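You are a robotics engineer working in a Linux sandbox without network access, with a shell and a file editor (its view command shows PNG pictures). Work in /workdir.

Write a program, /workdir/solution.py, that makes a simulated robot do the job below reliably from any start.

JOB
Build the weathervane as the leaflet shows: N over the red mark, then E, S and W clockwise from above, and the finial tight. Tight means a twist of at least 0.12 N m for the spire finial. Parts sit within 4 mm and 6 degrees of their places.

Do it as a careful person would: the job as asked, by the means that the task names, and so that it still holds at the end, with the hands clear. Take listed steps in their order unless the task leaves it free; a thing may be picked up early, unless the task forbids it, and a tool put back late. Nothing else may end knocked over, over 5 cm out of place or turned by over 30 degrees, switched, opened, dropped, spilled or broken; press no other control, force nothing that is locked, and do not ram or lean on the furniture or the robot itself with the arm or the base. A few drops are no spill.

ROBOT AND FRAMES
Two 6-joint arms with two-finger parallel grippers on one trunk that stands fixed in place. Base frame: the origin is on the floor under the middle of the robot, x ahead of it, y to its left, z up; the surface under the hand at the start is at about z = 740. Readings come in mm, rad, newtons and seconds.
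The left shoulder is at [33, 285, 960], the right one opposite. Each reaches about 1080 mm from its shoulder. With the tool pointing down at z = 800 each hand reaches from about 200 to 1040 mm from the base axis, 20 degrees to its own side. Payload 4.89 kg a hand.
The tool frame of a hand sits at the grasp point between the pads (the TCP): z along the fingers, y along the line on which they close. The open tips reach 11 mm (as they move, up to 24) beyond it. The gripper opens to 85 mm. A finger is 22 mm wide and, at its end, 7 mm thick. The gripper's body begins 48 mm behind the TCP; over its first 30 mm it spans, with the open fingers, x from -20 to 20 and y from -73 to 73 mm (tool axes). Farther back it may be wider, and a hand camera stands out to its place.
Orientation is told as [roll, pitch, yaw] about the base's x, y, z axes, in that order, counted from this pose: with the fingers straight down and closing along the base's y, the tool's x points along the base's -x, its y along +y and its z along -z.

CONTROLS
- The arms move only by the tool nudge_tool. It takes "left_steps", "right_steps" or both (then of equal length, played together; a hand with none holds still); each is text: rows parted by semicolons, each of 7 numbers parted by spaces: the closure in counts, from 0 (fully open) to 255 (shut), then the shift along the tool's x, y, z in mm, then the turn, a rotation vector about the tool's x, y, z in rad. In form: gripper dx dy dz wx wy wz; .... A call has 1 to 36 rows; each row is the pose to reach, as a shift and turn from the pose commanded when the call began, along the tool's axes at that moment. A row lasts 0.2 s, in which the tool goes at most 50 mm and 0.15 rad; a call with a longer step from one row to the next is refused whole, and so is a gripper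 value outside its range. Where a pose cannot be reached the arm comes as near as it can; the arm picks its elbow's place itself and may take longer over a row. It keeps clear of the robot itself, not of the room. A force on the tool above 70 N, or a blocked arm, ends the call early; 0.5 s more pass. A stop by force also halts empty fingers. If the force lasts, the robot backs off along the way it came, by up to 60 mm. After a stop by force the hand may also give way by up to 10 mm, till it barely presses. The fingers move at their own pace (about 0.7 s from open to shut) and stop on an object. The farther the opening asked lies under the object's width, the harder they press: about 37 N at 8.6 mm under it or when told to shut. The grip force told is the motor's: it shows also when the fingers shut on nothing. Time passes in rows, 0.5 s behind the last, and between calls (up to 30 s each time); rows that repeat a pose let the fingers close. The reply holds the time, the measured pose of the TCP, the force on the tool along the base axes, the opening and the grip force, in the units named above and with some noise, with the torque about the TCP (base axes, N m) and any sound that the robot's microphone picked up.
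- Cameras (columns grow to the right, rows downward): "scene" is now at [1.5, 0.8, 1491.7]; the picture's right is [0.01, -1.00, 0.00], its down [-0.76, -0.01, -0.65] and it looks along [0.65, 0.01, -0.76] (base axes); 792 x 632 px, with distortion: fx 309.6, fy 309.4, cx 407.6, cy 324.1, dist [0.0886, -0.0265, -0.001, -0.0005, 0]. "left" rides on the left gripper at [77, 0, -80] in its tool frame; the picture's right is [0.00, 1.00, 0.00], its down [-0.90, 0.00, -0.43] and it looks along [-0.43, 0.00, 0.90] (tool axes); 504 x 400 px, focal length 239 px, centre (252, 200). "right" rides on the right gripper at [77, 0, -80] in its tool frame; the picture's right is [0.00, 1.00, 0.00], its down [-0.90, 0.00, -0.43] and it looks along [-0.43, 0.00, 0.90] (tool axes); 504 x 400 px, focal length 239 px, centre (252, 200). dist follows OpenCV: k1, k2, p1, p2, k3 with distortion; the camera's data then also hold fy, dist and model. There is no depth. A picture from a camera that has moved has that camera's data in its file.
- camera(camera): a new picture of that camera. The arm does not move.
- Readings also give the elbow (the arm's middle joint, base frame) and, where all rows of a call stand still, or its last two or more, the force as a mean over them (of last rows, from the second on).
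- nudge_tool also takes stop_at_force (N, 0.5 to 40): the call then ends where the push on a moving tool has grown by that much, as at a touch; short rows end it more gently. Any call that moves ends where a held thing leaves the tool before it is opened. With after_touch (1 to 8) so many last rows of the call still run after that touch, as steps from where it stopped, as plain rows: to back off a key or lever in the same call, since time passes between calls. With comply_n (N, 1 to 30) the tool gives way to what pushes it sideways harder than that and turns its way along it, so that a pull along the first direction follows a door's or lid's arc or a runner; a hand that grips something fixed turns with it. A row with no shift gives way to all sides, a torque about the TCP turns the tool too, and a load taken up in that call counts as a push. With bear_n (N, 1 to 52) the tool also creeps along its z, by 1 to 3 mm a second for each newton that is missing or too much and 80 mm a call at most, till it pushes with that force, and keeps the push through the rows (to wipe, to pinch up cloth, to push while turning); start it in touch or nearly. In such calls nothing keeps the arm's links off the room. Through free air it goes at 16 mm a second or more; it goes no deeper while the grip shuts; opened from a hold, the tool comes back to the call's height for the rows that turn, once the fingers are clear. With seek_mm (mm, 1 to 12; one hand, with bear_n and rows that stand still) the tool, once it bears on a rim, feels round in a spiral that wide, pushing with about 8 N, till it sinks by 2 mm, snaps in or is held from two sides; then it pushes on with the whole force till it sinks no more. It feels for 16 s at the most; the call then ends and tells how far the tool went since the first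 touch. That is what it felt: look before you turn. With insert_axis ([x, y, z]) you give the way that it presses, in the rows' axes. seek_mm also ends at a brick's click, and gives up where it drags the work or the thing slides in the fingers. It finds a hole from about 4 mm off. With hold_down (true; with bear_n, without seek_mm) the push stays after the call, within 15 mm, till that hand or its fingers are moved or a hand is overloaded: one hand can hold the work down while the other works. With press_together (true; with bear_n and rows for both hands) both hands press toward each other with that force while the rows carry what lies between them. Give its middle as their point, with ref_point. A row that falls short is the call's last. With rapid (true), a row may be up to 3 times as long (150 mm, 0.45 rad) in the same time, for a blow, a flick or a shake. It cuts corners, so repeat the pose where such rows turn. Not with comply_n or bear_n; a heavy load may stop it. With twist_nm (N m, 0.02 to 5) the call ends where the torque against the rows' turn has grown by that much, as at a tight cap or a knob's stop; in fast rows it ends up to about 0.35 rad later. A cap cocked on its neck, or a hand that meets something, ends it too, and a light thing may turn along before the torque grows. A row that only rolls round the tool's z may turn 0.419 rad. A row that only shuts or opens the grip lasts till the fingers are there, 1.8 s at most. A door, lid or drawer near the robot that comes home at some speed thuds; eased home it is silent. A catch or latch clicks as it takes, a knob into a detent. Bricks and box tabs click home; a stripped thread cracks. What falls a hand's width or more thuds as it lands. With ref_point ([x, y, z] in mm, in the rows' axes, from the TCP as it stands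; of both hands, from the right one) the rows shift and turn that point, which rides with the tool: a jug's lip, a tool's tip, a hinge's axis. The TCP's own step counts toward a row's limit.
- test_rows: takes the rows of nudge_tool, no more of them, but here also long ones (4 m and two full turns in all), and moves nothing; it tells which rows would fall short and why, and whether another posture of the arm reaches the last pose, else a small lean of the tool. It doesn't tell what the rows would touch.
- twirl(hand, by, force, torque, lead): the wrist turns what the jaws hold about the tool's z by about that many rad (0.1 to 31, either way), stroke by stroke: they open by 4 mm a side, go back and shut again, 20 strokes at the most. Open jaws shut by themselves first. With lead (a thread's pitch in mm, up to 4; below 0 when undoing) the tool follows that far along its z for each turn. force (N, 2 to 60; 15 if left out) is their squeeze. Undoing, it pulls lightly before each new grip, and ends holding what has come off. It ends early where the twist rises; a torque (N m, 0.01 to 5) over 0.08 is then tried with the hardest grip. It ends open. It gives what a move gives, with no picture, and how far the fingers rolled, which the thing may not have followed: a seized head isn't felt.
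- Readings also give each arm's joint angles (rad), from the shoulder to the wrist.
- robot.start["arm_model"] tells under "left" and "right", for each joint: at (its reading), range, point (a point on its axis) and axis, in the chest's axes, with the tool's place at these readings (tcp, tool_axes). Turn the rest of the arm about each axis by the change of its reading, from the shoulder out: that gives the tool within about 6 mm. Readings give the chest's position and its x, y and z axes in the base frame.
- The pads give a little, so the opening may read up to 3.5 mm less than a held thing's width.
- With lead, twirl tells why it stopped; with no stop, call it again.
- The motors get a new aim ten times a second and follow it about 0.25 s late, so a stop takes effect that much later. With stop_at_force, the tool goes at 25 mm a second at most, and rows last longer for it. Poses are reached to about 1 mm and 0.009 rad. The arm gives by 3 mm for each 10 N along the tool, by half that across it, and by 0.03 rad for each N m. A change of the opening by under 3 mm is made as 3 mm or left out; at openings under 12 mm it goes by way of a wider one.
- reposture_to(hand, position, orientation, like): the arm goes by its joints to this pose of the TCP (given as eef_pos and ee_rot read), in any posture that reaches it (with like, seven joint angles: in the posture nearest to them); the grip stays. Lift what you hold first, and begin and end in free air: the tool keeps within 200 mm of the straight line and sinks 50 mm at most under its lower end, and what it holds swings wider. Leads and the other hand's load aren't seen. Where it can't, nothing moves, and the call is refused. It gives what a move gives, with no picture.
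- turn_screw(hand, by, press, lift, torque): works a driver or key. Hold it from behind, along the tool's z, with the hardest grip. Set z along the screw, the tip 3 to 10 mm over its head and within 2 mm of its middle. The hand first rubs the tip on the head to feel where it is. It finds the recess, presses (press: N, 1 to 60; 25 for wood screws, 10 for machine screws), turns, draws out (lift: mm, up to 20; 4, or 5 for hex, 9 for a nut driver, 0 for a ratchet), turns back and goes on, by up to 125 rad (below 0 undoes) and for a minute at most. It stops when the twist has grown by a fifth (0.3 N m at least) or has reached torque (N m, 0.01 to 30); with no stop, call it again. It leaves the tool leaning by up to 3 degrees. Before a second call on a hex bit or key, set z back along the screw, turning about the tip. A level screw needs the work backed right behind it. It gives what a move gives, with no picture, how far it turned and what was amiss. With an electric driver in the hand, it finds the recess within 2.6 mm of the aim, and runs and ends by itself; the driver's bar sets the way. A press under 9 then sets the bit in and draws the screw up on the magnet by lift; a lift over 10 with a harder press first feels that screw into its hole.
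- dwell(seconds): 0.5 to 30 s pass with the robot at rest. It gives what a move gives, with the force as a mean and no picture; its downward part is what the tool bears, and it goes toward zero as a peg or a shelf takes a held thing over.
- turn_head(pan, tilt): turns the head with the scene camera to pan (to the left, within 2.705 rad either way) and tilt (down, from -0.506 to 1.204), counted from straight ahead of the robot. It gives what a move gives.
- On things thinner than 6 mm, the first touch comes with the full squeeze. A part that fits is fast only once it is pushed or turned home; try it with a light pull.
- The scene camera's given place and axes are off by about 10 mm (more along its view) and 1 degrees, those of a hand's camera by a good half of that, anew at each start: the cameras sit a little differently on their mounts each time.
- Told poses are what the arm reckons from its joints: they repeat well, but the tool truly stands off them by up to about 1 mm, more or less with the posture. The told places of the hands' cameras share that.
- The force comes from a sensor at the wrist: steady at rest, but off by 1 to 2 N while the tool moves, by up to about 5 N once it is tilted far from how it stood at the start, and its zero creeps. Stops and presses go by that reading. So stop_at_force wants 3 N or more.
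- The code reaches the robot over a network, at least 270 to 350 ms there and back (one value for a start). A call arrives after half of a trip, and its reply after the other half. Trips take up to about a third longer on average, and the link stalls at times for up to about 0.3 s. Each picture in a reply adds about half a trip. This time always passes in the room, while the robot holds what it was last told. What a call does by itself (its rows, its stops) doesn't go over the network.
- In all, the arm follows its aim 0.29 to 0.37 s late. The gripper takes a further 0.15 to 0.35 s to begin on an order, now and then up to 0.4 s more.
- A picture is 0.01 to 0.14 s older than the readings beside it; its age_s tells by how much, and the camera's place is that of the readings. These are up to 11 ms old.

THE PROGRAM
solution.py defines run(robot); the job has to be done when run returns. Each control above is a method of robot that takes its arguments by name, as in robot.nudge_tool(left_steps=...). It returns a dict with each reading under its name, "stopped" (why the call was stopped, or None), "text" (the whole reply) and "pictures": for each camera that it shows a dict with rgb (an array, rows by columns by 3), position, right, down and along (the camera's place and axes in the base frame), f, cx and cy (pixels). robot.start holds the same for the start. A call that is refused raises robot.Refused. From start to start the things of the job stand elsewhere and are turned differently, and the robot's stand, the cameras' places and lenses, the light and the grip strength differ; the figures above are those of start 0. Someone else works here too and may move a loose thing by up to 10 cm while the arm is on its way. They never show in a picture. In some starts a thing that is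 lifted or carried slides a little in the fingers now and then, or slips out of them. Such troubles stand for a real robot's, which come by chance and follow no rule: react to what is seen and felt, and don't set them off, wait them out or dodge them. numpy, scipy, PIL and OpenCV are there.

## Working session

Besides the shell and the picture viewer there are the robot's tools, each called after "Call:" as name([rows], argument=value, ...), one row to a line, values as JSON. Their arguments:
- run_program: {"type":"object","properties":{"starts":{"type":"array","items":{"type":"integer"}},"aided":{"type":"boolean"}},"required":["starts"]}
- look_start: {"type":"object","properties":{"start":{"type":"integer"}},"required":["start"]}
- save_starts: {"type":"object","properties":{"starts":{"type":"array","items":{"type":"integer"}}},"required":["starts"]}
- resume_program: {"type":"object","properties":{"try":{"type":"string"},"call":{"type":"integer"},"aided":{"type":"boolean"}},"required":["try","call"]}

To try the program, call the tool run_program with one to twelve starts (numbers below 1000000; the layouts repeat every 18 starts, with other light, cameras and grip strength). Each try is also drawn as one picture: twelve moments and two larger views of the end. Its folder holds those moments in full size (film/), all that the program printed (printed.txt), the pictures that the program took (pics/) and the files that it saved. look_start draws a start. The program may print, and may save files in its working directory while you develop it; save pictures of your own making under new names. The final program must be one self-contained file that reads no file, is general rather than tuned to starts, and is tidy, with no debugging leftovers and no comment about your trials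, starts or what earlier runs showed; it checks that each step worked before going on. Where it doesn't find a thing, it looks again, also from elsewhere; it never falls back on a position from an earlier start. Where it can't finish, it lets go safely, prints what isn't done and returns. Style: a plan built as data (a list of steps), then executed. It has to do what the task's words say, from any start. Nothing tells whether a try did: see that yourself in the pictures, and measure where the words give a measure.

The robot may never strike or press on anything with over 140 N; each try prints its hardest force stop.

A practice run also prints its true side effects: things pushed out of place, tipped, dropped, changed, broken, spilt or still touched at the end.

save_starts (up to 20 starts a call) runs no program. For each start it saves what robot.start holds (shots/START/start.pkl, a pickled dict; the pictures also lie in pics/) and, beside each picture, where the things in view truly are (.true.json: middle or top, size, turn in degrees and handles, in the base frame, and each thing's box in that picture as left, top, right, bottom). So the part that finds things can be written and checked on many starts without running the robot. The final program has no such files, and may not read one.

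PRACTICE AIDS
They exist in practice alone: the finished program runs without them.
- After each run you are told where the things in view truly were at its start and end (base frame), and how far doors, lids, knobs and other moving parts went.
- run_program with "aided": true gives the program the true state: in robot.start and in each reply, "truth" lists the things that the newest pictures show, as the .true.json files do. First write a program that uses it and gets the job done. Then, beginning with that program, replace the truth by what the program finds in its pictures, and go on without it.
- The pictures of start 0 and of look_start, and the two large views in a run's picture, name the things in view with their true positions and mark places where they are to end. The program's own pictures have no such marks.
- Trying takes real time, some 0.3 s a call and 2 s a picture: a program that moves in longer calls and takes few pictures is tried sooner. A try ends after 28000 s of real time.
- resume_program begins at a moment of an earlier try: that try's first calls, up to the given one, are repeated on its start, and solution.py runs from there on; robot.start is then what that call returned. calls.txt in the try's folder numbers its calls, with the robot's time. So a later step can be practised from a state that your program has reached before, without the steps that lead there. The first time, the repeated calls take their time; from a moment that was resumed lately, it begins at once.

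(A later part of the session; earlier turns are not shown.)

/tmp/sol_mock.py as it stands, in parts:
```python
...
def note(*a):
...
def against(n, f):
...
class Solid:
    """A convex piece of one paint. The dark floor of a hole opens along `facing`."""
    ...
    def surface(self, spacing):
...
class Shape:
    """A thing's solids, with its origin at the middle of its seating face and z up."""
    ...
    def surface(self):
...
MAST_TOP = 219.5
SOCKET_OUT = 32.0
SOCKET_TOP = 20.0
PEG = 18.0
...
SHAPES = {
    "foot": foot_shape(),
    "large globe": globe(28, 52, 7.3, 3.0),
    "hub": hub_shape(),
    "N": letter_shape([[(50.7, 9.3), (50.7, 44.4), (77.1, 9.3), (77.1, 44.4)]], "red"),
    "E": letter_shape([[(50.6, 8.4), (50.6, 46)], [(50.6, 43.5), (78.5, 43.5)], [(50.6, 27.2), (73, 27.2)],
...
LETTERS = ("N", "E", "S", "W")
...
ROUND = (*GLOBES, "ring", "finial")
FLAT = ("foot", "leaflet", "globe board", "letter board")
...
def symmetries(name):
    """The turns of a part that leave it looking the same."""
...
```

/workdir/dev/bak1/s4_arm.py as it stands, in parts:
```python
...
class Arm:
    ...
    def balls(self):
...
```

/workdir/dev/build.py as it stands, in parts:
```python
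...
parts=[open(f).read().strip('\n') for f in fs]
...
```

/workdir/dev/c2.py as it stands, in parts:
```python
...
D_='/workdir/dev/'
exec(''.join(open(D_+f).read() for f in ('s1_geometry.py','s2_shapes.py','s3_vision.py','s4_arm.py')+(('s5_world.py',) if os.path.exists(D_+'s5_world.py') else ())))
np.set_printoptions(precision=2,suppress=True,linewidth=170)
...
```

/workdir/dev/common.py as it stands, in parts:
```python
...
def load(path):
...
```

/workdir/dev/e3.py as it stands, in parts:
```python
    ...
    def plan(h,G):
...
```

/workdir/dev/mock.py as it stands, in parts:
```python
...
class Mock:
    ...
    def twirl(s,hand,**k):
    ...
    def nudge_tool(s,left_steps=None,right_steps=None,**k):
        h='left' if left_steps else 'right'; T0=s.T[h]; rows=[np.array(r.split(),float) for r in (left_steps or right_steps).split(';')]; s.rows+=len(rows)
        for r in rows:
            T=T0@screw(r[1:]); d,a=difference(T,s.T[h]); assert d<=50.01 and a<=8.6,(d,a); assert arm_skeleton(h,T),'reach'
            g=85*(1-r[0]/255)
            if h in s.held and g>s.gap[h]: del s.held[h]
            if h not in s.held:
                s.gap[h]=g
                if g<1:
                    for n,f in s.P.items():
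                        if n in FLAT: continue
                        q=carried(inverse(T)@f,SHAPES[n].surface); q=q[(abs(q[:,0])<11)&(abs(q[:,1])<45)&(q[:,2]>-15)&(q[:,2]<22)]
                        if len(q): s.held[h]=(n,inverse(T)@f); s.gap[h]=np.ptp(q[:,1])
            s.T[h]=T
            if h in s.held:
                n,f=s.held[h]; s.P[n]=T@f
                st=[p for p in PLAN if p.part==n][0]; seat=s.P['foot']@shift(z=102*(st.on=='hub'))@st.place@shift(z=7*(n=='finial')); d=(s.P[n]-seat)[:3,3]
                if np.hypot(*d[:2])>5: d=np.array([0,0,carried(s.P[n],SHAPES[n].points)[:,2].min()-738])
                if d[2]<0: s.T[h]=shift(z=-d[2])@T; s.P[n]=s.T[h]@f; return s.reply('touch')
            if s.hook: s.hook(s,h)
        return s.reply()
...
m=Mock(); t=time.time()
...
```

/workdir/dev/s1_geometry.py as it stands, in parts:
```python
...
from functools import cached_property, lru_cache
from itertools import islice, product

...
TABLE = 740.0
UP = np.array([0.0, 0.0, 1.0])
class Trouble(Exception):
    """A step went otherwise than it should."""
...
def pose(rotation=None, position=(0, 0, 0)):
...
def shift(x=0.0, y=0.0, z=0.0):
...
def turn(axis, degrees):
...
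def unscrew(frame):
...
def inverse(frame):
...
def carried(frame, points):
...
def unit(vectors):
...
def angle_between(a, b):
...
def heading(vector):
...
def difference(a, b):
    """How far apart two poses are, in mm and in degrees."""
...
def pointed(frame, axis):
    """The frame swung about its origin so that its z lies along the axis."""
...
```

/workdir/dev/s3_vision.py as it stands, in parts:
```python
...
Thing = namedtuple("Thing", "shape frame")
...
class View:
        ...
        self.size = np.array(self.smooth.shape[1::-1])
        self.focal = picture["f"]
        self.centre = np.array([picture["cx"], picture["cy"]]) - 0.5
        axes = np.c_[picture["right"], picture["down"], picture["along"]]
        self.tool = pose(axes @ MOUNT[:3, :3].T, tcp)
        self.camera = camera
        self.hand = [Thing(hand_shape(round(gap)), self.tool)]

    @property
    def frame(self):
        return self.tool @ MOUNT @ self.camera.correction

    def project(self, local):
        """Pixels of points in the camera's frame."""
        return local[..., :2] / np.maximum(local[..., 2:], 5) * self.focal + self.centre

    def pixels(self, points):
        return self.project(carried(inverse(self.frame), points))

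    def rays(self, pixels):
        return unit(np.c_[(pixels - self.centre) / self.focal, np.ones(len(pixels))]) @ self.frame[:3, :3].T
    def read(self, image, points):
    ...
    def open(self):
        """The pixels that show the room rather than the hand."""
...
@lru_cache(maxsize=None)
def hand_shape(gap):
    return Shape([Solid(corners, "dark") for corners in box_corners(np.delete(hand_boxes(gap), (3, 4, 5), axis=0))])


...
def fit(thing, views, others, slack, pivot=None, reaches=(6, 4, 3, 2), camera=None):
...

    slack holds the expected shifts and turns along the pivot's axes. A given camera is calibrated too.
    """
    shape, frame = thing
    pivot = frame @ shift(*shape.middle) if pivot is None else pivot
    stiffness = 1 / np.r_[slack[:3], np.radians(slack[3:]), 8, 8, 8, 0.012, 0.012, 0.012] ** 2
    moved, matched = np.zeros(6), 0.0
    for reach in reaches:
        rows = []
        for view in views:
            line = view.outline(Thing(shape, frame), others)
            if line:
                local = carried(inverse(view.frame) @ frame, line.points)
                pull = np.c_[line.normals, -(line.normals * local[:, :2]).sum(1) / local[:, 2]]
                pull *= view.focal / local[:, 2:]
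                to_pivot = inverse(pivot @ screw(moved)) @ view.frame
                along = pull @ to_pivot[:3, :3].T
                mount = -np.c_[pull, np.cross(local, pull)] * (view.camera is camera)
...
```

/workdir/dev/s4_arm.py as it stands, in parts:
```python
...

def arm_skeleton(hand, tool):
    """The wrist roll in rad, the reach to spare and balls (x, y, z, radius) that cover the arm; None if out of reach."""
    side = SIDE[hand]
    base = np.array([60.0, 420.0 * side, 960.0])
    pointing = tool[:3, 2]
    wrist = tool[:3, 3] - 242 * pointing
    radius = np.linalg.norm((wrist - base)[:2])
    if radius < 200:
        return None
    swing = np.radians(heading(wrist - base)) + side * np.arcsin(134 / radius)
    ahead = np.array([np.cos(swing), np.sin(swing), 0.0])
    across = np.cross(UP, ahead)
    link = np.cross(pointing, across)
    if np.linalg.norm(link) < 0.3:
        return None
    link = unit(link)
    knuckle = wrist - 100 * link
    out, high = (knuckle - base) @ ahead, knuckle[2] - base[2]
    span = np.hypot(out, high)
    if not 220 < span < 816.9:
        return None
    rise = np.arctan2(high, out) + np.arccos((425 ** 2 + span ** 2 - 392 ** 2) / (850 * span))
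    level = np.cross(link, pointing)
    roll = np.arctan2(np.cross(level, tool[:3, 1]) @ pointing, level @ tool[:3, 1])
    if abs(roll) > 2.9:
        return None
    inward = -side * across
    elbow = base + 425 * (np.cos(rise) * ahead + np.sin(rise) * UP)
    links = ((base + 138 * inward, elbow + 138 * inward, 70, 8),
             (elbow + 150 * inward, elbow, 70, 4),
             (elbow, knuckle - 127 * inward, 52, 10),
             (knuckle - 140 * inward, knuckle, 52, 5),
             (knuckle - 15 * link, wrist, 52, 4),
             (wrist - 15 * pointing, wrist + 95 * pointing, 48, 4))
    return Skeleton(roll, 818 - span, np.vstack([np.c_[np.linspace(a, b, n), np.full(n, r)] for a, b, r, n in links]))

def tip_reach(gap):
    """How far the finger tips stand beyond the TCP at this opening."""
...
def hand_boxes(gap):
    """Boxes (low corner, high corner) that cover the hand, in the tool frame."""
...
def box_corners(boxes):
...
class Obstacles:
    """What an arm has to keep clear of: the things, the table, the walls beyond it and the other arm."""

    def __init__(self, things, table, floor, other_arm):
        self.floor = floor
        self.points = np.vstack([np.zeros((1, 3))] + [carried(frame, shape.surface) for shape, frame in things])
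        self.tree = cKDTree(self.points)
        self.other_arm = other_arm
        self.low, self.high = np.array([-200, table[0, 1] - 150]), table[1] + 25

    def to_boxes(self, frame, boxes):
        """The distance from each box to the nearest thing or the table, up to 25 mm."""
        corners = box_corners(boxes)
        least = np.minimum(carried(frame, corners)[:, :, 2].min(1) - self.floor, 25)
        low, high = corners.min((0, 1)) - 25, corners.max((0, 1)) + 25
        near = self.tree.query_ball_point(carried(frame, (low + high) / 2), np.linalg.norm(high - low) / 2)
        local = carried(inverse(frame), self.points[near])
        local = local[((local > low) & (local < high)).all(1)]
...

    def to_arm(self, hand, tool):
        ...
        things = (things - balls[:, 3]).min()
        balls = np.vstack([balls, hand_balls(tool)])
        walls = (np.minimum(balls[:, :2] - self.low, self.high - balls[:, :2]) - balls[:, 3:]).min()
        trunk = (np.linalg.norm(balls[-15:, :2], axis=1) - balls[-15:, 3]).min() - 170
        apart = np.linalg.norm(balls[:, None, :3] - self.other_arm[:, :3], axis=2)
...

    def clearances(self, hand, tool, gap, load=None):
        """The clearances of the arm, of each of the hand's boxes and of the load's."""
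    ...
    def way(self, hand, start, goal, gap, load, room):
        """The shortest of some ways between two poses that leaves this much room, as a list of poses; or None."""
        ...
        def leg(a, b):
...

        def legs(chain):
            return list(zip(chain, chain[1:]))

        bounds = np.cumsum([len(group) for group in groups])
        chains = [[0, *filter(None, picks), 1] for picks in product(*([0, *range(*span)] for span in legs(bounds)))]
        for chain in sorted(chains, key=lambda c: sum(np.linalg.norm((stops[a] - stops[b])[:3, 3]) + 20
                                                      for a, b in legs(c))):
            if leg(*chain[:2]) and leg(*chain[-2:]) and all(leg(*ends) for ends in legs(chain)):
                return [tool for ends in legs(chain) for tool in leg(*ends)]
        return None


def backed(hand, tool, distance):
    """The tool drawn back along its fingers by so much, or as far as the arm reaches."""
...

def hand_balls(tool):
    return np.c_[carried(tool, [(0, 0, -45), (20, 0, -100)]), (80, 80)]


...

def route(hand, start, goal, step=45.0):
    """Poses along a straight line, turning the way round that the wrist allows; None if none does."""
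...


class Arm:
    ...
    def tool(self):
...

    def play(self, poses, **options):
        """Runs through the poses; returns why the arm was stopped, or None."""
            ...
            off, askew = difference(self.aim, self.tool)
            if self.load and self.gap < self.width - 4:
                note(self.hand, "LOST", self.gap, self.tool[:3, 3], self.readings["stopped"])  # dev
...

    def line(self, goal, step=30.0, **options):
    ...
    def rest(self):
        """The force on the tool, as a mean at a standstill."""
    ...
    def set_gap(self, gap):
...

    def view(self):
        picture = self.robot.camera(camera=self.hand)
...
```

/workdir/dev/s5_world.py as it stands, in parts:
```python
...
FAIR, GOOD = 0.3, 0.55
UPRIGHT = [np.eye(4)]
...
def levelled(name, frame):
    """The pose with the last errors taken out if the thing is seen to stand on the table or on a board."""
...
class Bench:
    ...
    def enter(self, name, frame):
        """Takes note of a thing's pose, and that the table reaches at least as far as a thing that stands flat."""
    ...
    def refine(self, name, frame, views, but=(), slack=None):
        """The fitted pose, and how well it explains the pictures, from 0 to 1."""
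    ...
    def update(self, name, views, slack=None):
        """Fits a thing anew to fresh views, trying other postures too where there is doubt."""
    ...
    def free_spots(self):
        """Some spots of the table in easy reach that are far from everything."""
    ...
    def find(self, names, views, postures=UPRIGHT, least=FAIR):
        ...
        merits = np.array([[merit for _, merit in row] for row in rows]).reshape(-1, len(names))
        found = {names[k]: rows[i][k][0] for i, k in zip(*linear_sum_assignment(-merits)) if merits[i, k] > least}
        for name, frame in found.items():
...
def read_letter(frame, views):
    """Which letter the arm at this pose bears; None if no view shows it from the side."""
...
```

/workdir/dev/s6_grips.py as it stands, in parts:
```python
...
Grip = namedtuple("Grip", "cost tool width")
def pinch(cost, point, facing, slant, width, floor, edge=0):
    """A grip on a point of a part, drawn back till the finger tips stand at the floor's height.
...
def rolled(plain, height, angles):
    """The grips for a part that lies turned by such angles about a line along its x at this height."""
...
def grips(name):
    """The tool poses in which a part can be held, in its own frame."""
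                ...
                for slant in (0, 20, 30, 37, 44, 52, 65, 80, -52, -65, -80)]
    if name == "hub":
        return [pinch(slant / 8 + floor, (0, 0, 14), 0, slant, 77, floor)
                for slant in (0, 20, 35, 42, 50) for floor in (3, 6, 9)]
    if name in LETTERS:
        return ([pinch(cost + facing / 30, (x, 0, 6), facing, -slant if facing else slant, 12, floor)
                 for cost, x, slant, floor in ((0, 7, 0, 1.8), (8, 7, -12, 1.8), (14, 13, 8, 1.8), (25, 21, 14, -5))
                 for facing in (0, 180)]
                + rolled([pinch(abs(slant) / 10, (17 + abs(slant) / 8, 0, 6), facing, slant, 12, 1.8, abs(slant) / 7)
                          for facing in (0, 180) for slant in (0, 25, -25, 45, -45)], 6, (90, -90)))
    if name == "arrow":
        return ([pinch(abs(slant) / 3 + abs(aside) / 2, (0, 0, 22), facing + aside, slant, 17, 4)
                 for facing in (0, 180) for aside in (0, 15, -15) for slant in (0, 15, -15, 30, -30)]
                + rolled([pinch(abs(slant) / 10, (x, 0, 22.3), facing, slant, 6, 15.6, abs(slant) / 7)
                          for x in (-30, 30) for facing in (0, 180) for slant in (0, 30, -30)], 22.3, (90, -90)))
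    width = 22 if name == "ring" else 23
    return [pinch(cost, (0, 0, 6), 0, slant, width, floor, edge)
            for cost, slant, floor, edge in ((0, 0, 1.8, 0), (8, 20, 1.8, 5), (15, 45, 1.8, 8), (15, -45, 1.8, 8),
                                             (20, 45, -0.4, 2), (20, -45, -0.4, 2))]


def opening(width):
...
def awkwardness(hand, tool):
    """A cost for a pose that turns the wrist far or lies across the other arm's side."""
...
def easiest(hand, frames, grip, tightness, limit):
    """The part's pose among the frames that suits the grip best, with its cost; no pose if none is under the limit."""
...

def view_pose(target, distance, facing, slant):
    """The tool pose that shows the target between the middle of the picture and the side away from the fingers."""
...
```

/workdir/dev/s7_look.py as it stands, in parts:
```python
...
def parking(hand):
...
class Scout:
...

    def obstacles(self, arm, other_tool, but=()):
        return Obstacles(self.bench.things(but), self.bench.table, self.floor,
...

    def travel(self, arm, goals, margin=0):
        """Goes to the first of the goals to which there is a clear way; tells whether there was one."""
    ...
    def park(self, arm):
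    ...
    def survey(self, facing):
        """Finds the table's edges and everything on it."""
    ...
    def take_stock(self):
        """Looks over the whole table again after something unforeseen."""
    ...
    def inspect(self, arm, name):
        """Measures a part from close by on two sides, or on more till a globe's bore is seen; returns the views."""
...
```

View /tmp/a.png

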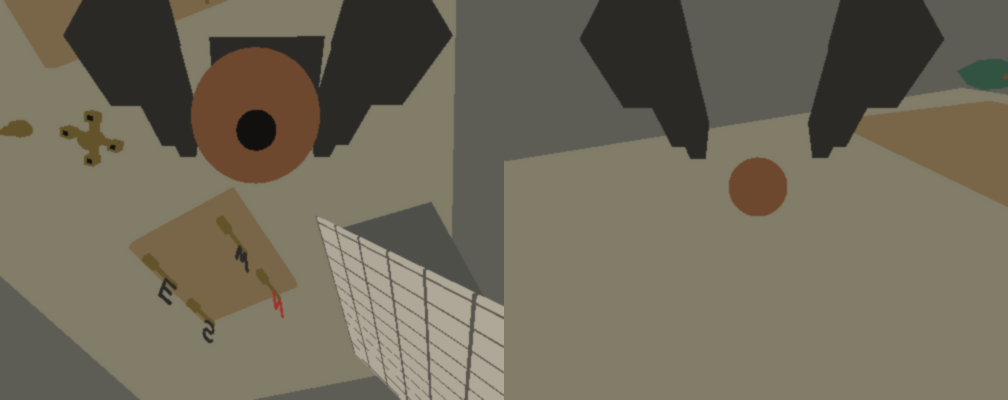

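```bash
cd /workdir/dev && cat > sub.py <<'E'
def sub(f,a,b):
    s=open('/workdir/dev/'+f).read(); assert s.count(a)==1,(f,a,s.count(a)); open('/workdir/dev/'+f,'w').write(s.replace(a,b))
def cut(f,a,b,new):
    s=open('/workdir/dev/'+f).read(); i=s.index(a); j=s.index(b,i) if b else len(s); open('/workdir/dev/'+f,'w').write(s[:i]+new+s[j:])
E
python - <<'E'
exec(open('/workdir/dev/sub.py').read())
sub('s3_vision.py','''def hand_shape(gap):
    return Shape([Solid(corners, "dark") for corners in box_corners(np.delete(hand_boxes(gap), (3, 4, 5), axis=0))])''',
'''def hand_shape(gap, camera=False):
    boxes = hand_boxes(gap) if camera else np.delete(hand_boxes(gap), (3, 4, 5), axis=0)
    return Shape([Solid(corners, "dark") for corners in box_corners(boxes)], 3.0)''')
# obstacles
cut('s4_arm.py','    def __init__(self, things, table, floor, other_arm):','    def to_boxes','''    def __init__(self, things, floor=-np.inf, table=None, other_arm=None):
        self.points = np.vstack([np.zeros((1, 3))] + [carried(frame, shape.surface) for shape, frame in things])
        self.tree = cKDTree(self.points)
        self.floor = floor
        self.table = table
        self.other_arm = other_arm

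''')
sub('s4_arm.py','''        balls = np.vstack([balls, hand_balls(tool)])
        walls = (np.minimum(balls[:, :2] - self.low, self.high - balls[:, :2]) - balls[:, 3:]).min()
''','''        balls = np.vstack([balls, np.c_[carried(tool, [(0, 0, -45), (20, 0, -100)]), (80, 80)]])
        low, high = np.array([-200, self.table[0, 1] - 150]), self.table[1] + 25
        walls = (np.minimum(balls[:, :2] - low, high - balls[:, :2]) - balls[:, 3:]).min()
''')
cut('s4_arm.py','def hand_balls','def route','')
sub('s4_arm.py','''def arm_skeleton(hand, tool):
    """The wrist roll in rad, the reach to spare and balls (x, y, z, radius) that cover the arm; None if out of reach."""''',
'''def arm_skeleton(hand, tool, strict=True):
    """The wrist's roll in rad, the reach to spare and balls (x, y, z, radius) that cover the arm.

    None if the pose is out of reach, unless the arm is known to be there.
    """''')
sub('s4_arm.py','''    if radius < 200:
        return None
    swing = np.radians(heading(wrist - base)) + side * np.arcsin(134 / radius)''','''    swing = np.radians(heading(wrist - base)) + side * np.arcsin(134 / max(radius, 134))''')
sub('s4_arm.py','''    link = np.cross(pointing, across)
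    if np.linalg.norm(link) < 0.3:
        return None
    link = unit(link)
''','''    link = unit(np.cross(pointing, across))
''')
cut('s4_arm.py','    if not 220 < span','    inward =','''    level = np.cross(link, pointing)
    roll = np.arctan2(np.cross(level, tool[:3, 1]) @ pointing, level @ tool[:3, 1])
    if strict and not (radius > 200 and abs(pointing @ across) < 0.95 and 220 < span < 816.9 and abs(roll) < 2.9):
        return None
    rise = np.arctan2(high, out) + np.arccos(min(1, (425 ** 2 + span ** 2 - 392 ** 2) / (850 * span)))
''')
sub('s4_arm.py','if self.load and self.gap < self.width - 4:','if self.load and self.gap < max(self.width - 4, self.width / 2):')
cut('s7_look.py','    def obstacles','    def travel','''    def obstacles(self, arm, other_tool=None, but=()):
        """What the arm has to keep clear of, with the other hand at this pose or else parked."""
        other = self.other(arm)
        held = [Thing(other.load.shape, other_tool @ other.load.frame)] if other.load and other_tool is not None else []
        other_tool = parking(other.hand)[0] if other_tool is None else other_tool
        things = self.bench.things(but) + held + [Thing(hand_shape(round(other.gap), True), other_tool)]
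        return Obstacles(things, self.floor, self.bench.table, arm_skeleton(other.hand, other_tool, False).balls)

''')
# find
cut('s5_world.py','        rows = []\n        for row in sorted','        found = {names[k]','''        parts = Obstacles(self.things([*names, *FLAT]))
        rows, taken = [], []
        for row in sorted(tries, key=lambda row: -max(merit for _, merit in row)):
            best = np.argmax([merit for _, merit in row])
            points = carried(row[best][0], SHAPES[names[best]].surface[::5])
            if all(np.mean(tree.query(points)[0] < 4) < 0.3 for tree in (parts.tree, *taken)):
                rows.append(row)
                taken.append(cKDTree(points))
        merits = np.array([[merit for _, merit in row] for row in rows]).reshape(-1, len(names))
''')
# grips
cut('s6_grips.py','    if name == "hub":','    width = 22','''    if name == "hub":
        plain = [pinch(slant / 8 + floor, (0, 0, 14), 0, slant, 77, floor)
                 for slant in (0, 20, 35, 42, 50) for floor in (3, 6, 9)]
        return plain + rolled(plain, 13, [180])
    if name in LETTERS:
        ways = ((0, 1), (180, -1))
        plain = [pinch(cost + facing / 30, (x, 0, 6), facing, sign * slant, 12, floor) for facing, sign in ways
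                 for cost, x, slant, floor in ((0, 7, 0, 1.8), (8, 7, -12, 1.8), (14, 13, 8, 1.8), (25, 21, 14, -5))]
        by_rod = [pinch(abs(slant - 30) / 5 + floor, (34.5 + slant / 8, 0, 6), facing, -sign * slant, 6, floor, slant / 5.5)
                  for facing, sign in ways for slant in (15, 30, 45) for floor in (2.4, 4)]
        by_block = [pinch(slant / 5, (17, 0, 6), facing, sign * slant, 12, 2.2, slant / 5.5)
                    for facing, sign in ways for slant in (0, 20)]
        return plain + rolled(by_rod + by_block, 6, (90, -90))
    if name == "arrow":
        plain = [pinch(abs(slant) / 3 + abs(aside) / 2, (0, 0, 22), facing + aside, slant, 17, 4)
                 for facing in (0, 180) for aside in (0, 15, -15) for slant in (0, 15, -15, 30, -30)]
        by_shaft = [pinch(abs(slant) / 10, (x, 0, 22.3), facing, slant, 6, 18.3, abs(slant) / 5.5)
                    for x in (45, -33) for facing in (0, 180) for slant in (0, 30, -30)]
        return plain + rolled(by_shaft, 22.3, (90, -90))
''')
sub('s6_grips.py','def view_pose','''def meetings(name, giving, taking):
    """Poses of a part in the air between the arms in which two grips on it lean equally from above, lowest first."""
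    pointing = unit(giving.tool[:3, 2] + taking.tool[:3, 2])
    level = turn("y", 180) @ inverse(pointed(shift(*SHAPES[name].middle), pointing))
    return [[shift(x, y, TABLE + height) @ turn("z", yaw) @ level
             for x, y, yaw in product((470, 600, 730), (-140, 0, 140), range(0, 360, 30))] for height in (110, 200, 330)]


def view_pose''')
E
cat > s8_job.py <<'E'
# ---------------------------------------------------------------- the plan

Step = namedtuple("Step", "part on place entry twist", defaults=[0])
Handover = namedtuple("Handover", "part grips")
Move = namedtuple("Move", "cost arm grip frame")

SOCKET = shift(SOCKET_OUT, 0, SOCKET_TOP)
PLAN = [
    Step("large globe", "foot", shift(z=50), MAST_TOP - 50),
    Step("hub", "foot", shift(z=102), MAST_TOP - 102),
    Step("N", "hub", turn("z", 0) @ SOCKET, PEG),
    Step("E", "hub", turn("z", -90) @ SOCKET, PEG),
    Step("S", "hub", turn("z", 180) @ SOCKET, PEG),
    Step("W", "hub", turn("z", 90) @ SOCKET, PEG),
    Step("small globe", "foot", shift(z=128), MAST_TOP - 128),
    Step("ring", "foot", shift(z=164), MAST_TOP - 164),
    Step("arrow", "foot", shift(z=176), MAST_TOP - 176),
    Step("finial", "foot", shift(z=210.4), MAST_TOP - 210.4, twist=0.2),
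]
PITCH = 1.5
FEELERS = [np.eye(4), shift(x=1.3), shift(x=-1.3), shift(y=1) @ turn("z", 2.5), shift(y=-1) @ turn("z", -2.5)]
VANTAGES = [shift(-12, 18), shift(-12, -18), shift(-15), np.eye(4)]


def hover_height(step):
    return step.entry + (8 if step.twist else 12)


class Planner(Scout):
    """Chooses the arm, the grip and the stopovers by which a part gets to its place."""

    def __init__(self, robot):
        super().__init__(robot)
        self.used = Counter()

    def seat(self, step):
        return self.bench.frames[step.on] @ step.place if step.on else step.place

    def table_places(self, name, postures=UPRIGHT, yaws=None):
        """Steps that set a part down on the free spots of the table."""
        obstacles, shape = Obstacles(self.bench.things([name])), SHAPES[name]
        yaws = yaws or ([0] if name in ROUND else range(0, 360, 60))
        frames = [shift(*spot) @ turn("z", yaw) @ shift(z=-carried(posture, shape.points)[:, 2].min()) @ posture
                  for spot in self.bench.free_spots() for posture in postures for yaw in yaws]
        return [Step(name, None, frame, 10) for frame in frames if obstacles.to_boxes(frame, shape.boxes).min() > 20]

    def places(self, step):
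        """The step itself, then stopovers: places from which the part can go on to it with a new grip."""
        name, onward = step.part, [step]
        yield step
        if name in LETTERS:
            vacant = [other.place for other in PLAN if other.part in LETTERS and other.part not in self.bench.mounted]
            stopovers = [step._replace(place=place @ turn("z", yaw)) for place in vacant for yaw in (0, 90, -90)]
        elif name == "arrow":
            stopovers = [step._replace(place=step.place @ turn("z", yaw)) for yaw in range(45, 360, 45)]
        else:
            stopovers = self.table_places(name)
        for stopover in stopovers:
            if self.best_move(step, self.seat(stopover)):
                onward.append(stopover)
                yield stopover
        if name not in ROUND:
            handover = Handover(name, {arm: self.onward_grips(arm, onward) for arm in self.arms})
            yield handover
            fallen = self.table_places(name, [turn("x", a) for a in ([180] if name == "hub" else (90, -90))])
            yield from (stopover for stopover in fallen if self.best_move(handover, stopover.place))

    def onward_grips(self, arm, places):
        """The grips with which the arm can put a part in one of the places, the best first."""
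        name = places[0].part
        obstacles, costs = self.obstacles(arm, but=[name]), {}
        for (rank, place), (number, grip) in product(enumerate(places), enumerate(grips(name))):
            if number not in costs and self.best_seat(arm, obstacles, place, grip)[1] is not None:
                costs[number] = grip.cost + 50 * min(rank, 1)
        return [grips(name)[number]._replace(cost=costs[number], tool=other @ grips(name)[number].tool)
                for number in sorted(costs, key=costs.get) for other in symmetries(name)]

    def best_seat(self, arm, obstacles, place, grip, limit=np.inf):
        """The cost of putting the part down with this grip and the pose that it then has; none if it cannot be done."""
        def tightness(tool):
            if place.on and (tool[2, 0] > 0.55 or abs(tool[2, 1]) > 0.3):
                return np.inf
            path = [shift(z=z) @ tool for z in np.linspace(2.5, hover_height(place), 3 + int(place.entry / 25))]
            path += [backed(arm.hand, path[0], back) for back in (25, 50)]
            return obstacles.tightness(arm.hand, path, opening(grip.width) - 4)

        if isinstance(place, Handover):
            return self.best_meeting(arm, obstacles, place, grip, limit)[:2]
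        if place.twist and (angle_between(-grip.tool[:3, 2], UP) > 4 or np.linalg.norm(grip.tool[:2, 3]) > 2.5):
            return limit, None
        return easiest(arm.hand, [self.seat(place) @ other for other in symmetries(place.part)], grip, tightness, limit)

    def best_meeting(self, giver, obstacles, handover, giving, limit=np.inf):
        """The cost of passing the part from this grip to the other hand, its pose then, and that hand's grip."""
        taker, shape = self.other(giver), SHAPES[handover.part]
        hand = Obstacles([Thing(hand_shape(round(gap), True), giving.tool) for gap in (giving.width, opening(giving.width))])
        for taking in handover.grips[taker]:
            path = [taking.tool @ shift(z=-back) for back in (0, 25, 55)]
            if (taking.cost > limit or angle_between(giving.tool[:3, 2], taking.tool[:3, 2]) < 60
                    or min(hand.to_boxes(tool, hand_boxes(opening(taking.width))).min() for tool in path) < 3):
                continue
            around = self.obstacles(taker, but=[handover.part])
            for frames in meetings(handover.part, giving, taking):
                costs = [awkwardness(giver.hand, frame @ giving.tool) + awkwardness(taker.hand, frame @ taking.tool)
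                         for frame in frames]
                for cost, frame in [(costs[k], frames[k]) for k in np.argsort(costs)[:30] if costs[k] < np.inf]:
                    if obstacles.to_boxes(frame, shape.boxes).min() > 20 and all(
                            near.clearances(arm.hand, frame @ grip.tool @ shift(z=-back), opening(grip.width)).min() > 20
                            for arm, near, grip in ((giver, obstacles, giving), (taker, around, taking))
                            for back in (0, 55)):
                        return (taking.cost + cost, frame, taking) if taking.cost + cost < limit else (limit, None, None)
        return limit, None, None

    def best_move(self, place, start):
        """The arm and grip that best bring the part from a pose to the place; None if there are none."""
        name, best = place.part, Move(np.inf, None, None, None)
        frames = [start @ other for other in symmetries(name)]
        for arm in self.arms:
            obstacles = self.obstacles(arm, but=[name])
            for number, grip in enumerate(grips(name)):
                def tightness(tool):
                    path = [tool @ shift(z=-z) for z in (0, 15, 30, 55)] + [shift(z=z) @ tool for z in (20, 45)]
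                    return (obstacles.tightness(arm.hand, path, opening(grip.width))
                            + obstacles.tightness(arm.hand, [tool], grip.width) / 2)

                cost = grip.cost + 3 * self.used[name, arm.hand, number]
                taking, frame = easiest(arm.hand, frames, grip, tightness, best.cost - cost)
                if frame is not None:
                    putting, seat = self.best_seat(arm, obstacles, place, grip, best.cost - cost - taking)
                    if seat is not None:
                        best = Move(cost + taking + putting, arm, number, frame)
        return best if best.arm else None

    def next_move(self, step):
        """The move that takes the part to its place, or else to a stopover; None if there is neither."""
        moves = (self.best_move(place, self.bench.frames[step.part]) for place in self.places(step))
        return next(filter(None, moves), None)

    def clearing(self, step):
        """A step that sets aside the loose part which keeps the hand from the step's own."""
        frames = self.bench.frames
        for name in [name for name in frames if name not in (*FLAT, *LETTERS, *self.bench.mounted, step.part)]:
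            if np.linalg.norm(carried(frames[name], SHAPES[name].points) - frames[step.part][:3, 3], axis=1).min() < 120:
                frame = frames.pop(name)
                helps = self.next_move(step)
                frames[name] = frame
                for place in self.table_places(name) if helps else ():
                    if self.best_move(place, frame):
                        return place
        raise Trouble(f"there is no grip for the {step.part}")

    def fitting(self, arm, place):
        """The pose of the held part at the place that suits the present grip; None if none does."""
        return self.best_seat(arm, self.obstacles(arm), place, arm.grip)[1]

    def last_resorts(self, arm, name):
        """Steps that lay the held part on the table as it hangs under the hand."""
        posture = turn("y", 180) @ pose(arm.load.frame[:3, :3])
        tips = carried(posture @ inverse(arm.load.frame), (0, 0, tip_reach(arm.width)))[2]
        lift = max(0, carried(posture, SHAPES[name].points)[:, 2].min() - tips)
        return [place._replace(place=shift(z=lift) @ place.place)
                for place in self.table_places(name, [posture], range(0, 360, 90))]


# ---------------------------------------------------------------- the work

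class Builder(Planner):
    """Carries out the steps of the plan."""

    def __init__(self, robot):
        super().__init__(robot)
        self.active = self.arms[0]
        self.tight = False

    def seated(self, step, height=3.0):
        """Whether the part was last seen in its place, or no more than so much above it."""
        seat, frame, middle = self.seat(step), self.bench.frames[step.part], SHAPES[step.part].middle
        error = carried(frame, middle) - carried(seat, middle)
        if not step.on:
            return np.linalg.norm(error) < 30
        askew = min(difference(seat @ other, frame)[1] for other in symmetries(step.part))
        return np.linalg.norm(error[:2]) < 3.5 and -3.5 < error[2] < height and (askew < 6 or step.part in ROUND)

    def identify(self, step):
        """Inspects the step's part, making sure of a letter by reading it; returns the views."""
        name, frames = step.part, self.bench.frames
        for _ in LETTERS:
            if name not in frames:
                break
            if not self.seated(step, 10):
                move = self.best_move(step, frames[name])
                self.active = move.arm if move else self.arms[int(frames[name][1, 3] < 0)]
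            views = self.inspect(self.active, name)
            letter = name in LETTERS and read_letter(frames[name], views)
            if not letter or letter in (name, *self.bench.mounted):
                return views
            swapped = {letter: frames.pop(name), name: frames.pop(letter, None)}
            frames.update({key: frame for key, frame in swapped.items() if frame is not None})
        raise Trouble(f"the {name} was not found")

    def take(self, name, move, views):
        """Picks the part up, after a last look at it from just outside the grip."""
        arm, grip, middle = move.arm, grips(name)[move.grip], SHAPES[name].middle
        note("move", name, arm.hand, move.cost, move.grip, "slant %.0f" % angle_between(-grip.tool[:3, 2], UP))  # dev
        self.used[name, arm.hand, move.grip] += 1
        self.active = arm
        self.park(self.other(arm))
        self.approach(arm, move.frame, grip)
        outside, view = arm.aim, self.view(arm)
        seen, merit = self.bench.refine(name, move.frame, [view])
        note("before", merit, np.array(difference(seen, move.frame)))  # dev
        if merit < FAIR / 2 or np.linalg.norm(carried(seen, middle) - carried(move.frame, middle)) > 6:
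            raise Trouble(f"the {name} has moved")
        frame = levelled(name, self.bench.refine(name, move.frame, views + [view])[0])
        note("final", np.array(difference(frame, move.frame)), against(name, frame))  # dev
        self.grasp(arm, name, frame, grip)
        del self.bench.frames[name]
        on_mast = np.linalg.norm((frame - self.bench.frames["foot"])[:2, 3]) < 10
        lift, inside = TABLE + MAST_TOP + 12 - frame[2, 3] if on_mast else 45, arm.aim
        if arm.line(shift(z=lift) @ inside, 15, stop_at_force=20):
            arm.line(inside, stop_at_force=8)
            self.bench.enter(name, frame)
            arm.let_go(outside)
            raise Trouble(f"the {name} does not come away")
        self.view(arm)

    def approach(self, arm, frame, grip):
        arm.set_gap(opening(grip.width))
        if not self.travel(arm, [frame @ grip.tool @ shift(z=-55)]):
            raise Trouble(f"the {arm.hand} hand has no way to its grip")

    def grasp(self, arm, name, frame, grip):
        """Goes in and grips; backs out again if the fingers do not close on the part's width."""
        outside, inside = arm.aim, frame @ grip.tool
        if not arm.line(inside, stop_at_force=8) or difference(arm.tool, inside)[0] < 2.5:
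            held = inverse(arm.tool) @ frame
            arm.set_gap(0)
            note("gap", arm.gap, unscrew(inverse(arm.aim) @ arm.tool) * [1, 1, 1, 57, 57, 57], arm.force)  # dev
            if -3.5 < arm.gap - grip.width < 2.5:
                arm.load, arm.width = Thing(SHAPES[name], held), arm.gap
                return
            arm.set_gap(opening(grip.width))
        arm.line(outside, stop_at_force=15)
        raise Trouble(f"the {name} could not be gripped")

    def hand_over(self, giver, handover):
        """Holds the part out, has the other hand grip it, and lets go."""
        taker = self.other(giver)
        self.park(taker)
        for _ in range(3):
            _, frame, grip = self.best_meeting(giver, self.obstacles(giver), handover, giver.grip)
            if frame is None or not self.travel(giver, [frame @ giver.grip.tool]):
                raise Trouble(f"there is no place to pass the {handover.part} on")
            self.view(giver)
            planned, frame = frame, giver.tool @ giver.load.frame
            if max(difference(planned, frame)) < 5:
                break
        note("HANDOVER", frame[:3, 3], against(handover.part, frame))  # dev
        self.approach(taker, frame, grip)
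        self.grasp(taker, handover.part, frame, grip)
        self.active = taker
        giver.let_go()
        self.park(giver)
        self.view(taker)

    def sight(self, arm, step):
        """Measures the held part and what it goes on, in one view."""
        views = [self.view(arm)]
        if step.on:
            self.bench.update("foot", views, (1.5, 1.5, 0.1, 0.01, 0.01, 0.3))
        if step.on == "hub":
            self.bench.enter("hub", self.bench.refine("hub", self.bench.frames["hub"], views,
                                                      slack=(0.6, 0.6, 0.15, 0.8, 0.8, 1.5))[0])
            note("hub", against("hub", self.bench.frames["hub"]))  # dev

    def put(self, arm, step, feeler):
        """Brings the held part over the step's place, a little aside if so told; lets go if it goes home."""
        name, hover = step.part, hover_height(step)

        def above(height):
            return shift(z=height) @ self.seat(step) @ turned @ arm.grip.tool

        note("put", "direct" if any(step is s for s in PLAN) else "STOPOVER %s %.0f %.0f" % (step.place[:3, 3], heading(step.place[:3, 0]), angle_between(step.place[:3, 2], UP)), unscrew(feeler)[:2])  # dev
        self.park(self.other(arm))
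        for _ in range(4):
            frame = self.fitting(arm, step)
            if frame is None:
                return
            turned = inverse(self.seat(step)) @ frame @ feeler
            planned = above(hover)
            if not self.travel(arm, [planned @ aside for aside in VANTAGES]):
                raise Trouble(f"there is no way to the place of the {name}")
            self.sight(arm, step)
            if max(difference(planned, above(hover))) < 5:
                break
        else:
            raise Trouble(f"the {name} does not stay put in the fingers")
        top = above(hover)
        if (arm.line(top, stop_at_force=8) or arm.line(above(step.entry + 4), stop_at_force=8)
                or not self.lower(arm, above(0), step.entry + 3 if step.twist else 6)):
            note("MISS")  # dev
            arm.line(shift(z=(top - arm.aim)[2, 3]) @ arm.aim, stop_at_force=25)
            return
        self.bench.enter(name, self.seat(step))
        if step.twist:
            self.tighten(arm, step)
        arm.let_go()

    def lower(self, arm, home, within):
        """Lowers the held part; tells whether it bears on something no higher than so much above its seat."""
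        free, height = arm.rest(), np.inf
        for depth in (2.5, 4, 4, 4):
            stopped = arm.line(shift(z=-depth) @ home, 2, stop_at_force=11)
            before, height = height, (arm.tool - home)[2, 3]
            note("lower", bool(stopped), arm.force - free, (arm.tool - home)[:3, 3])  # dev
            if height < within and (stopped or (arm.rest() - free)[2] > 3):
                return True
            if before - height < 3:
                break
        return False

    def tighten(self, arm, step):
        for _ in range(6):
            arm.readings = arm.robot.twirl(hand=arm.hand, by=12, torque=step.twist, lead=PITCH)
            note("twirl", arm.readings["stopped"], "|", arm.readings["text"][-400:], arm.tool[:3, 3], arm.force, arm.gap)  # dev
            if arm.readings["stopped"]:
                break
        arm.aim = arm.tool
        self.tight = True

    def deliver(self, arm, places, misses):
        """Takes the held part to the first of the places that its grip allows."""
        place = next((place for place in places if self.fitting(arm, place) is not None), None)
        if place is None:
            raise Trouble("the part cannot be put down")
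        if isinstance(place, Handover):
            self.hand_over(arm, place)
        else:
            self.put(arm, place, FEELERS[misses % len(FEELERS)])

    def carry_out(self, step):
        """Goes on from whatever state the part is in till it is seen in its place."""
        misses = troubles = 0
        for _ in range(40):
            try:
                arm = self.active
                if arm.load:
                    places = islice(self.places(step), int(misses >= len(FEELERS)), None)
                    self.deliver(arm, chain(places, self.last_resorts(arm, step.part)), misses)
                    misses += bool(arm.load)
                    continue
                views = self.identify(step)
                if self.seated(step):
                    if step.on:
                        self.bench.enter(step.part, self.seat(step))
                        self.bench.mounted.append(step.part)
                    return
                misses = 0
                move = self.next_move(step)
                if move:
                    self.take(step.part, move, views)
                else:
                    self.carry_out(self.clearing(step))
            except Trouble as trouble:
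                print(f"Fitting the {step.part}: {trouble}")
                note("TROUBLE", trouble)  # dev
                troubles += 1
                if troubles > 5:
                    break
                self.take_stock()
        raise Trouble(f"the {step.part} could not be fitted")


def run(robot):
    builder = Builder(robot)
    try:
        builder.survey(0)
        for step in PLAN:
            builder.carry_out(step)
        for arm in builder.arms:
            builder.park(arm)
    except Trouble as trouble:
        print("Not done:", trouble)
E
python - <<'E'
exec(open('/workdir/dev/sub.py').read())
sub('s1_geometry.py','import islice, product','import chain, islice, product')
sub('s4_arm.py','''    def play(self''','''    @property
    def grip(self):
        return Grip(0, inverse(self.load.frame), self.width)

    def play(self''')
sub('s4_arm.py','''    def view(self):''','''    def let_go(self, outside=None):
        """Opens the fingers and draws them back."""
        self.load = None
        self.set_gap(opening(self.width) - 4)
        self.line(backed(self.hand, self.aim, 50) if outside is None else outside, stop_at_force=15)

    def view(self):''')
s=open('s4_arm.py').read()
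s=s.replace('def legs(chain):\n            return list(zip(chain, chain[1:]))','def legs(picks):\n            return list(zip(picks, picks[1:]))')
s=s.replace('''        chains = [[0,''','''        ways = [[0,''').replace('''        for chain in sorted(chains, key=lambda c: sum(np.linalg.norm((stops[a] - stops[b])[:3, 3]) + 20
                                                      for a, b in legs(c))):
            if leg(*chain[:2]) and leg(*chain[-2:]) and all(leg(*ends) for ends in legs(chain)):
                return [tool for ends in legs(chain) for tool in leg(*ends)]''','''        for way in sorted(ways, key=lambda w: sum(np.linalg.norm((stops[a] - stops[b])[:3, 3]) + 20 for a, b in legs(w))):
            if leg(*way[:2]) and leg(*way[-2:]) and all(leg(*ends) for ends in legs(way)):
                return [tool for ends in legs(way) for tool in leg(*ends)]''')
open('s4_arm.py','w').write(s)
# mock
sub('mock.py',"; assert arm_skeleton(h,T),'reach'","\n            if not arm_skeleton(h,T): note('MOCK reach',h,T[:3,3])")
sub('mock.py',"d=(s.P[n]-seat)[:3,3]","d=min(((s.P[n]-q)[:3,3] for q in ([s.P['foot']@shift(z=102)@p.place for p in PLAN[2:6]] if n in LETTERS else [seat])),key=lambda d:np.hypot(*d[:2]))")
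sub('mock.py',"carried(s.P[n],SHAPES[n].points)[:,2].min()-738","carried(s.P[n],SHAPES[n].points)[:,2].min()-739.5")
E
cat > h_lie.py <<'E'
# all letters and the arrow lie on the table, hub upside down, finial and ring on their sides
import random; random.seed(L)
def lay(n,post):
    for _ in range(3000):
        f=shift(random.uniform(max(420,m.back-780),min(900,m.back-130)),random.uniform(-480,min(450,m.left-130)),740)@turn('z',random.uniform(0,360))@post; f[2,3]+=740-carried(f,SHAPES[n].points)[:,2].min()
        if n in LETTERS: f=f@shift(22,0,0)@turn('z',3*np.sign(-f[2,1]))@shift(-22,0,0)
        if Obstacles([Thing(SHAPES[k],g) for k,g in m.P.items() if k!=n]).to_boxes(f,SHAPES[n].boxes).min()>=25: m.P[n]=f; print('laid',n,f[:3,3],round(heading(f[:3,0]))); return
for n in os.environ.get('LIE','E,W,arrow,hub,finial,ring').split(','):
    lay(n,turn('x',180 if n=='hub' else random.choice((90,-90))))
E
python build.py && time HOOK=/workdir/dev/h_lie.py ./m2.sh 5 7; grep -E "move|TROUBLE|MISS|STOP|no way|hidden|HAND|MOCK" /tmp/m5/log.txt /tmp/m7/log.txt | cut -c1-140
```

```text
1778 lines
Fitting the W: the W was not found
Fitting the W: the W was not found
Not done: the W could not be fitted
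5 calls 278 rows 2115 pics 159 330s off [0.3, 0.0, 0.2, 0.2, 0.4, 444.5, 216.6, 391.2, 272.4, 478.0]
Fitting the W: the W was not found
Fitting the W: the W was not found
Not done: the W could not be fitted
7 calls 276 rows 2086 pics 162 326s off [0.1, 0.0, 0.1, 0.1, 0.2, 441.7, 241.7, 503.3, 431.3, 479.7]
/tmp/m5/log.txt:[29] move large globe left 12.96 3 slant 37
/tmp/m5/log.txt:[36] move hub left 55.22 17 slant 180
/tmp/m5/log.txt:[39] HANDOVER [593.8  10.7 943.9] hub d[-0.1 -0.  -0. ] tilt 108/107 yaw 0.1
/tmp/m5/log.txt:[45] move N right 27.43 1 slant 12
/tmp/m5/log.txt:[52] move E left 69.05 10 slant 90
/tmp/m5/log.txt:[54] put STOPOVER [840. 420. 746.] -120 90 [0. 0.]
/tmp/m5/log.txt:[57] move E left 56.37 26 slant 90
/tmp/m5/log.txt:[60] HANDOVER [737.   -2.7 842.8] E d[-0. -0.  0.] tilt 45/45 yaw -0.1
/tmp/m5/log.txt:[66] move S right 34.31 1 slant 12
/tmp/m5/log.txt:[73] move W left 55.80 15 slant 90
/tmp/m5/log.txt:[74] TROUBLE the W could not be gripped
/tmp/m5/log.txt:[82] TROUBLE the W is not where it was
/tmp/m5/log.txt:[101] TROUBLE the W was not found
/tmp/m5/log.txt:[120] TROUBLE the W was not found
/tmp/m5/log.txt:[139] TROUBLE the W was not found
/tmp/m5/log.txt:[158] TROUBLE the W was not found
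/tmp/m7/log.txt:[19] move large globe right 10.86 4 slant 44
/tmp/m7/log.txt:[26] move hub right 53.39 17 slant 180
/tmp/m7/log.txt:[29] HANDOVER [723.8 -10.7 853.9] hub d[ 0.1 -0.1 -0.1] tilt 108/107 yaw -0.3
/tmp/m7/log.txt:[35] move N right 33.36 5 slant 12
/tmp/m7/log.txt:[42] move E right 63.60 34 slant 90
/tmp/m7/log.txt:[44] put STOPOVER [ 560. -140.  746.] 0 90 [0. 0.]
/tmp/m7/log.txt:[47] move E right 60.35 14 slant 90
/tmp/m7/log.txt:[50] HANDOVER [464.2  -3.1 842. ] E d[ 0.2 -0.1 -0. ] tilt 49/48 yaw -0.2
/tmp/m7/log.txt:[56] move S right 33.93 0 slant 0
/tmp/m7/log.txt:[63] move W left 74.17 26 slant 90
/tmp/m7/log.txt:[64] TROUBLE the W could not be gripped
/tmp/m7/log.txt:[85] TROUBLE the W is not where it was
/tmp/m7/log.txt:[104] TROUBLE the W was not found
/tmp/m7/log.txt:[123] TROUBLE the W was not found
/tmp/m7/log.txt:[142] TROUBLE the W was not found
/tmp/m7/log.txt:[161] TROUBLE the W was not found
real	5m30.432s
user	10m8.654s
sys	0m2.534s
```

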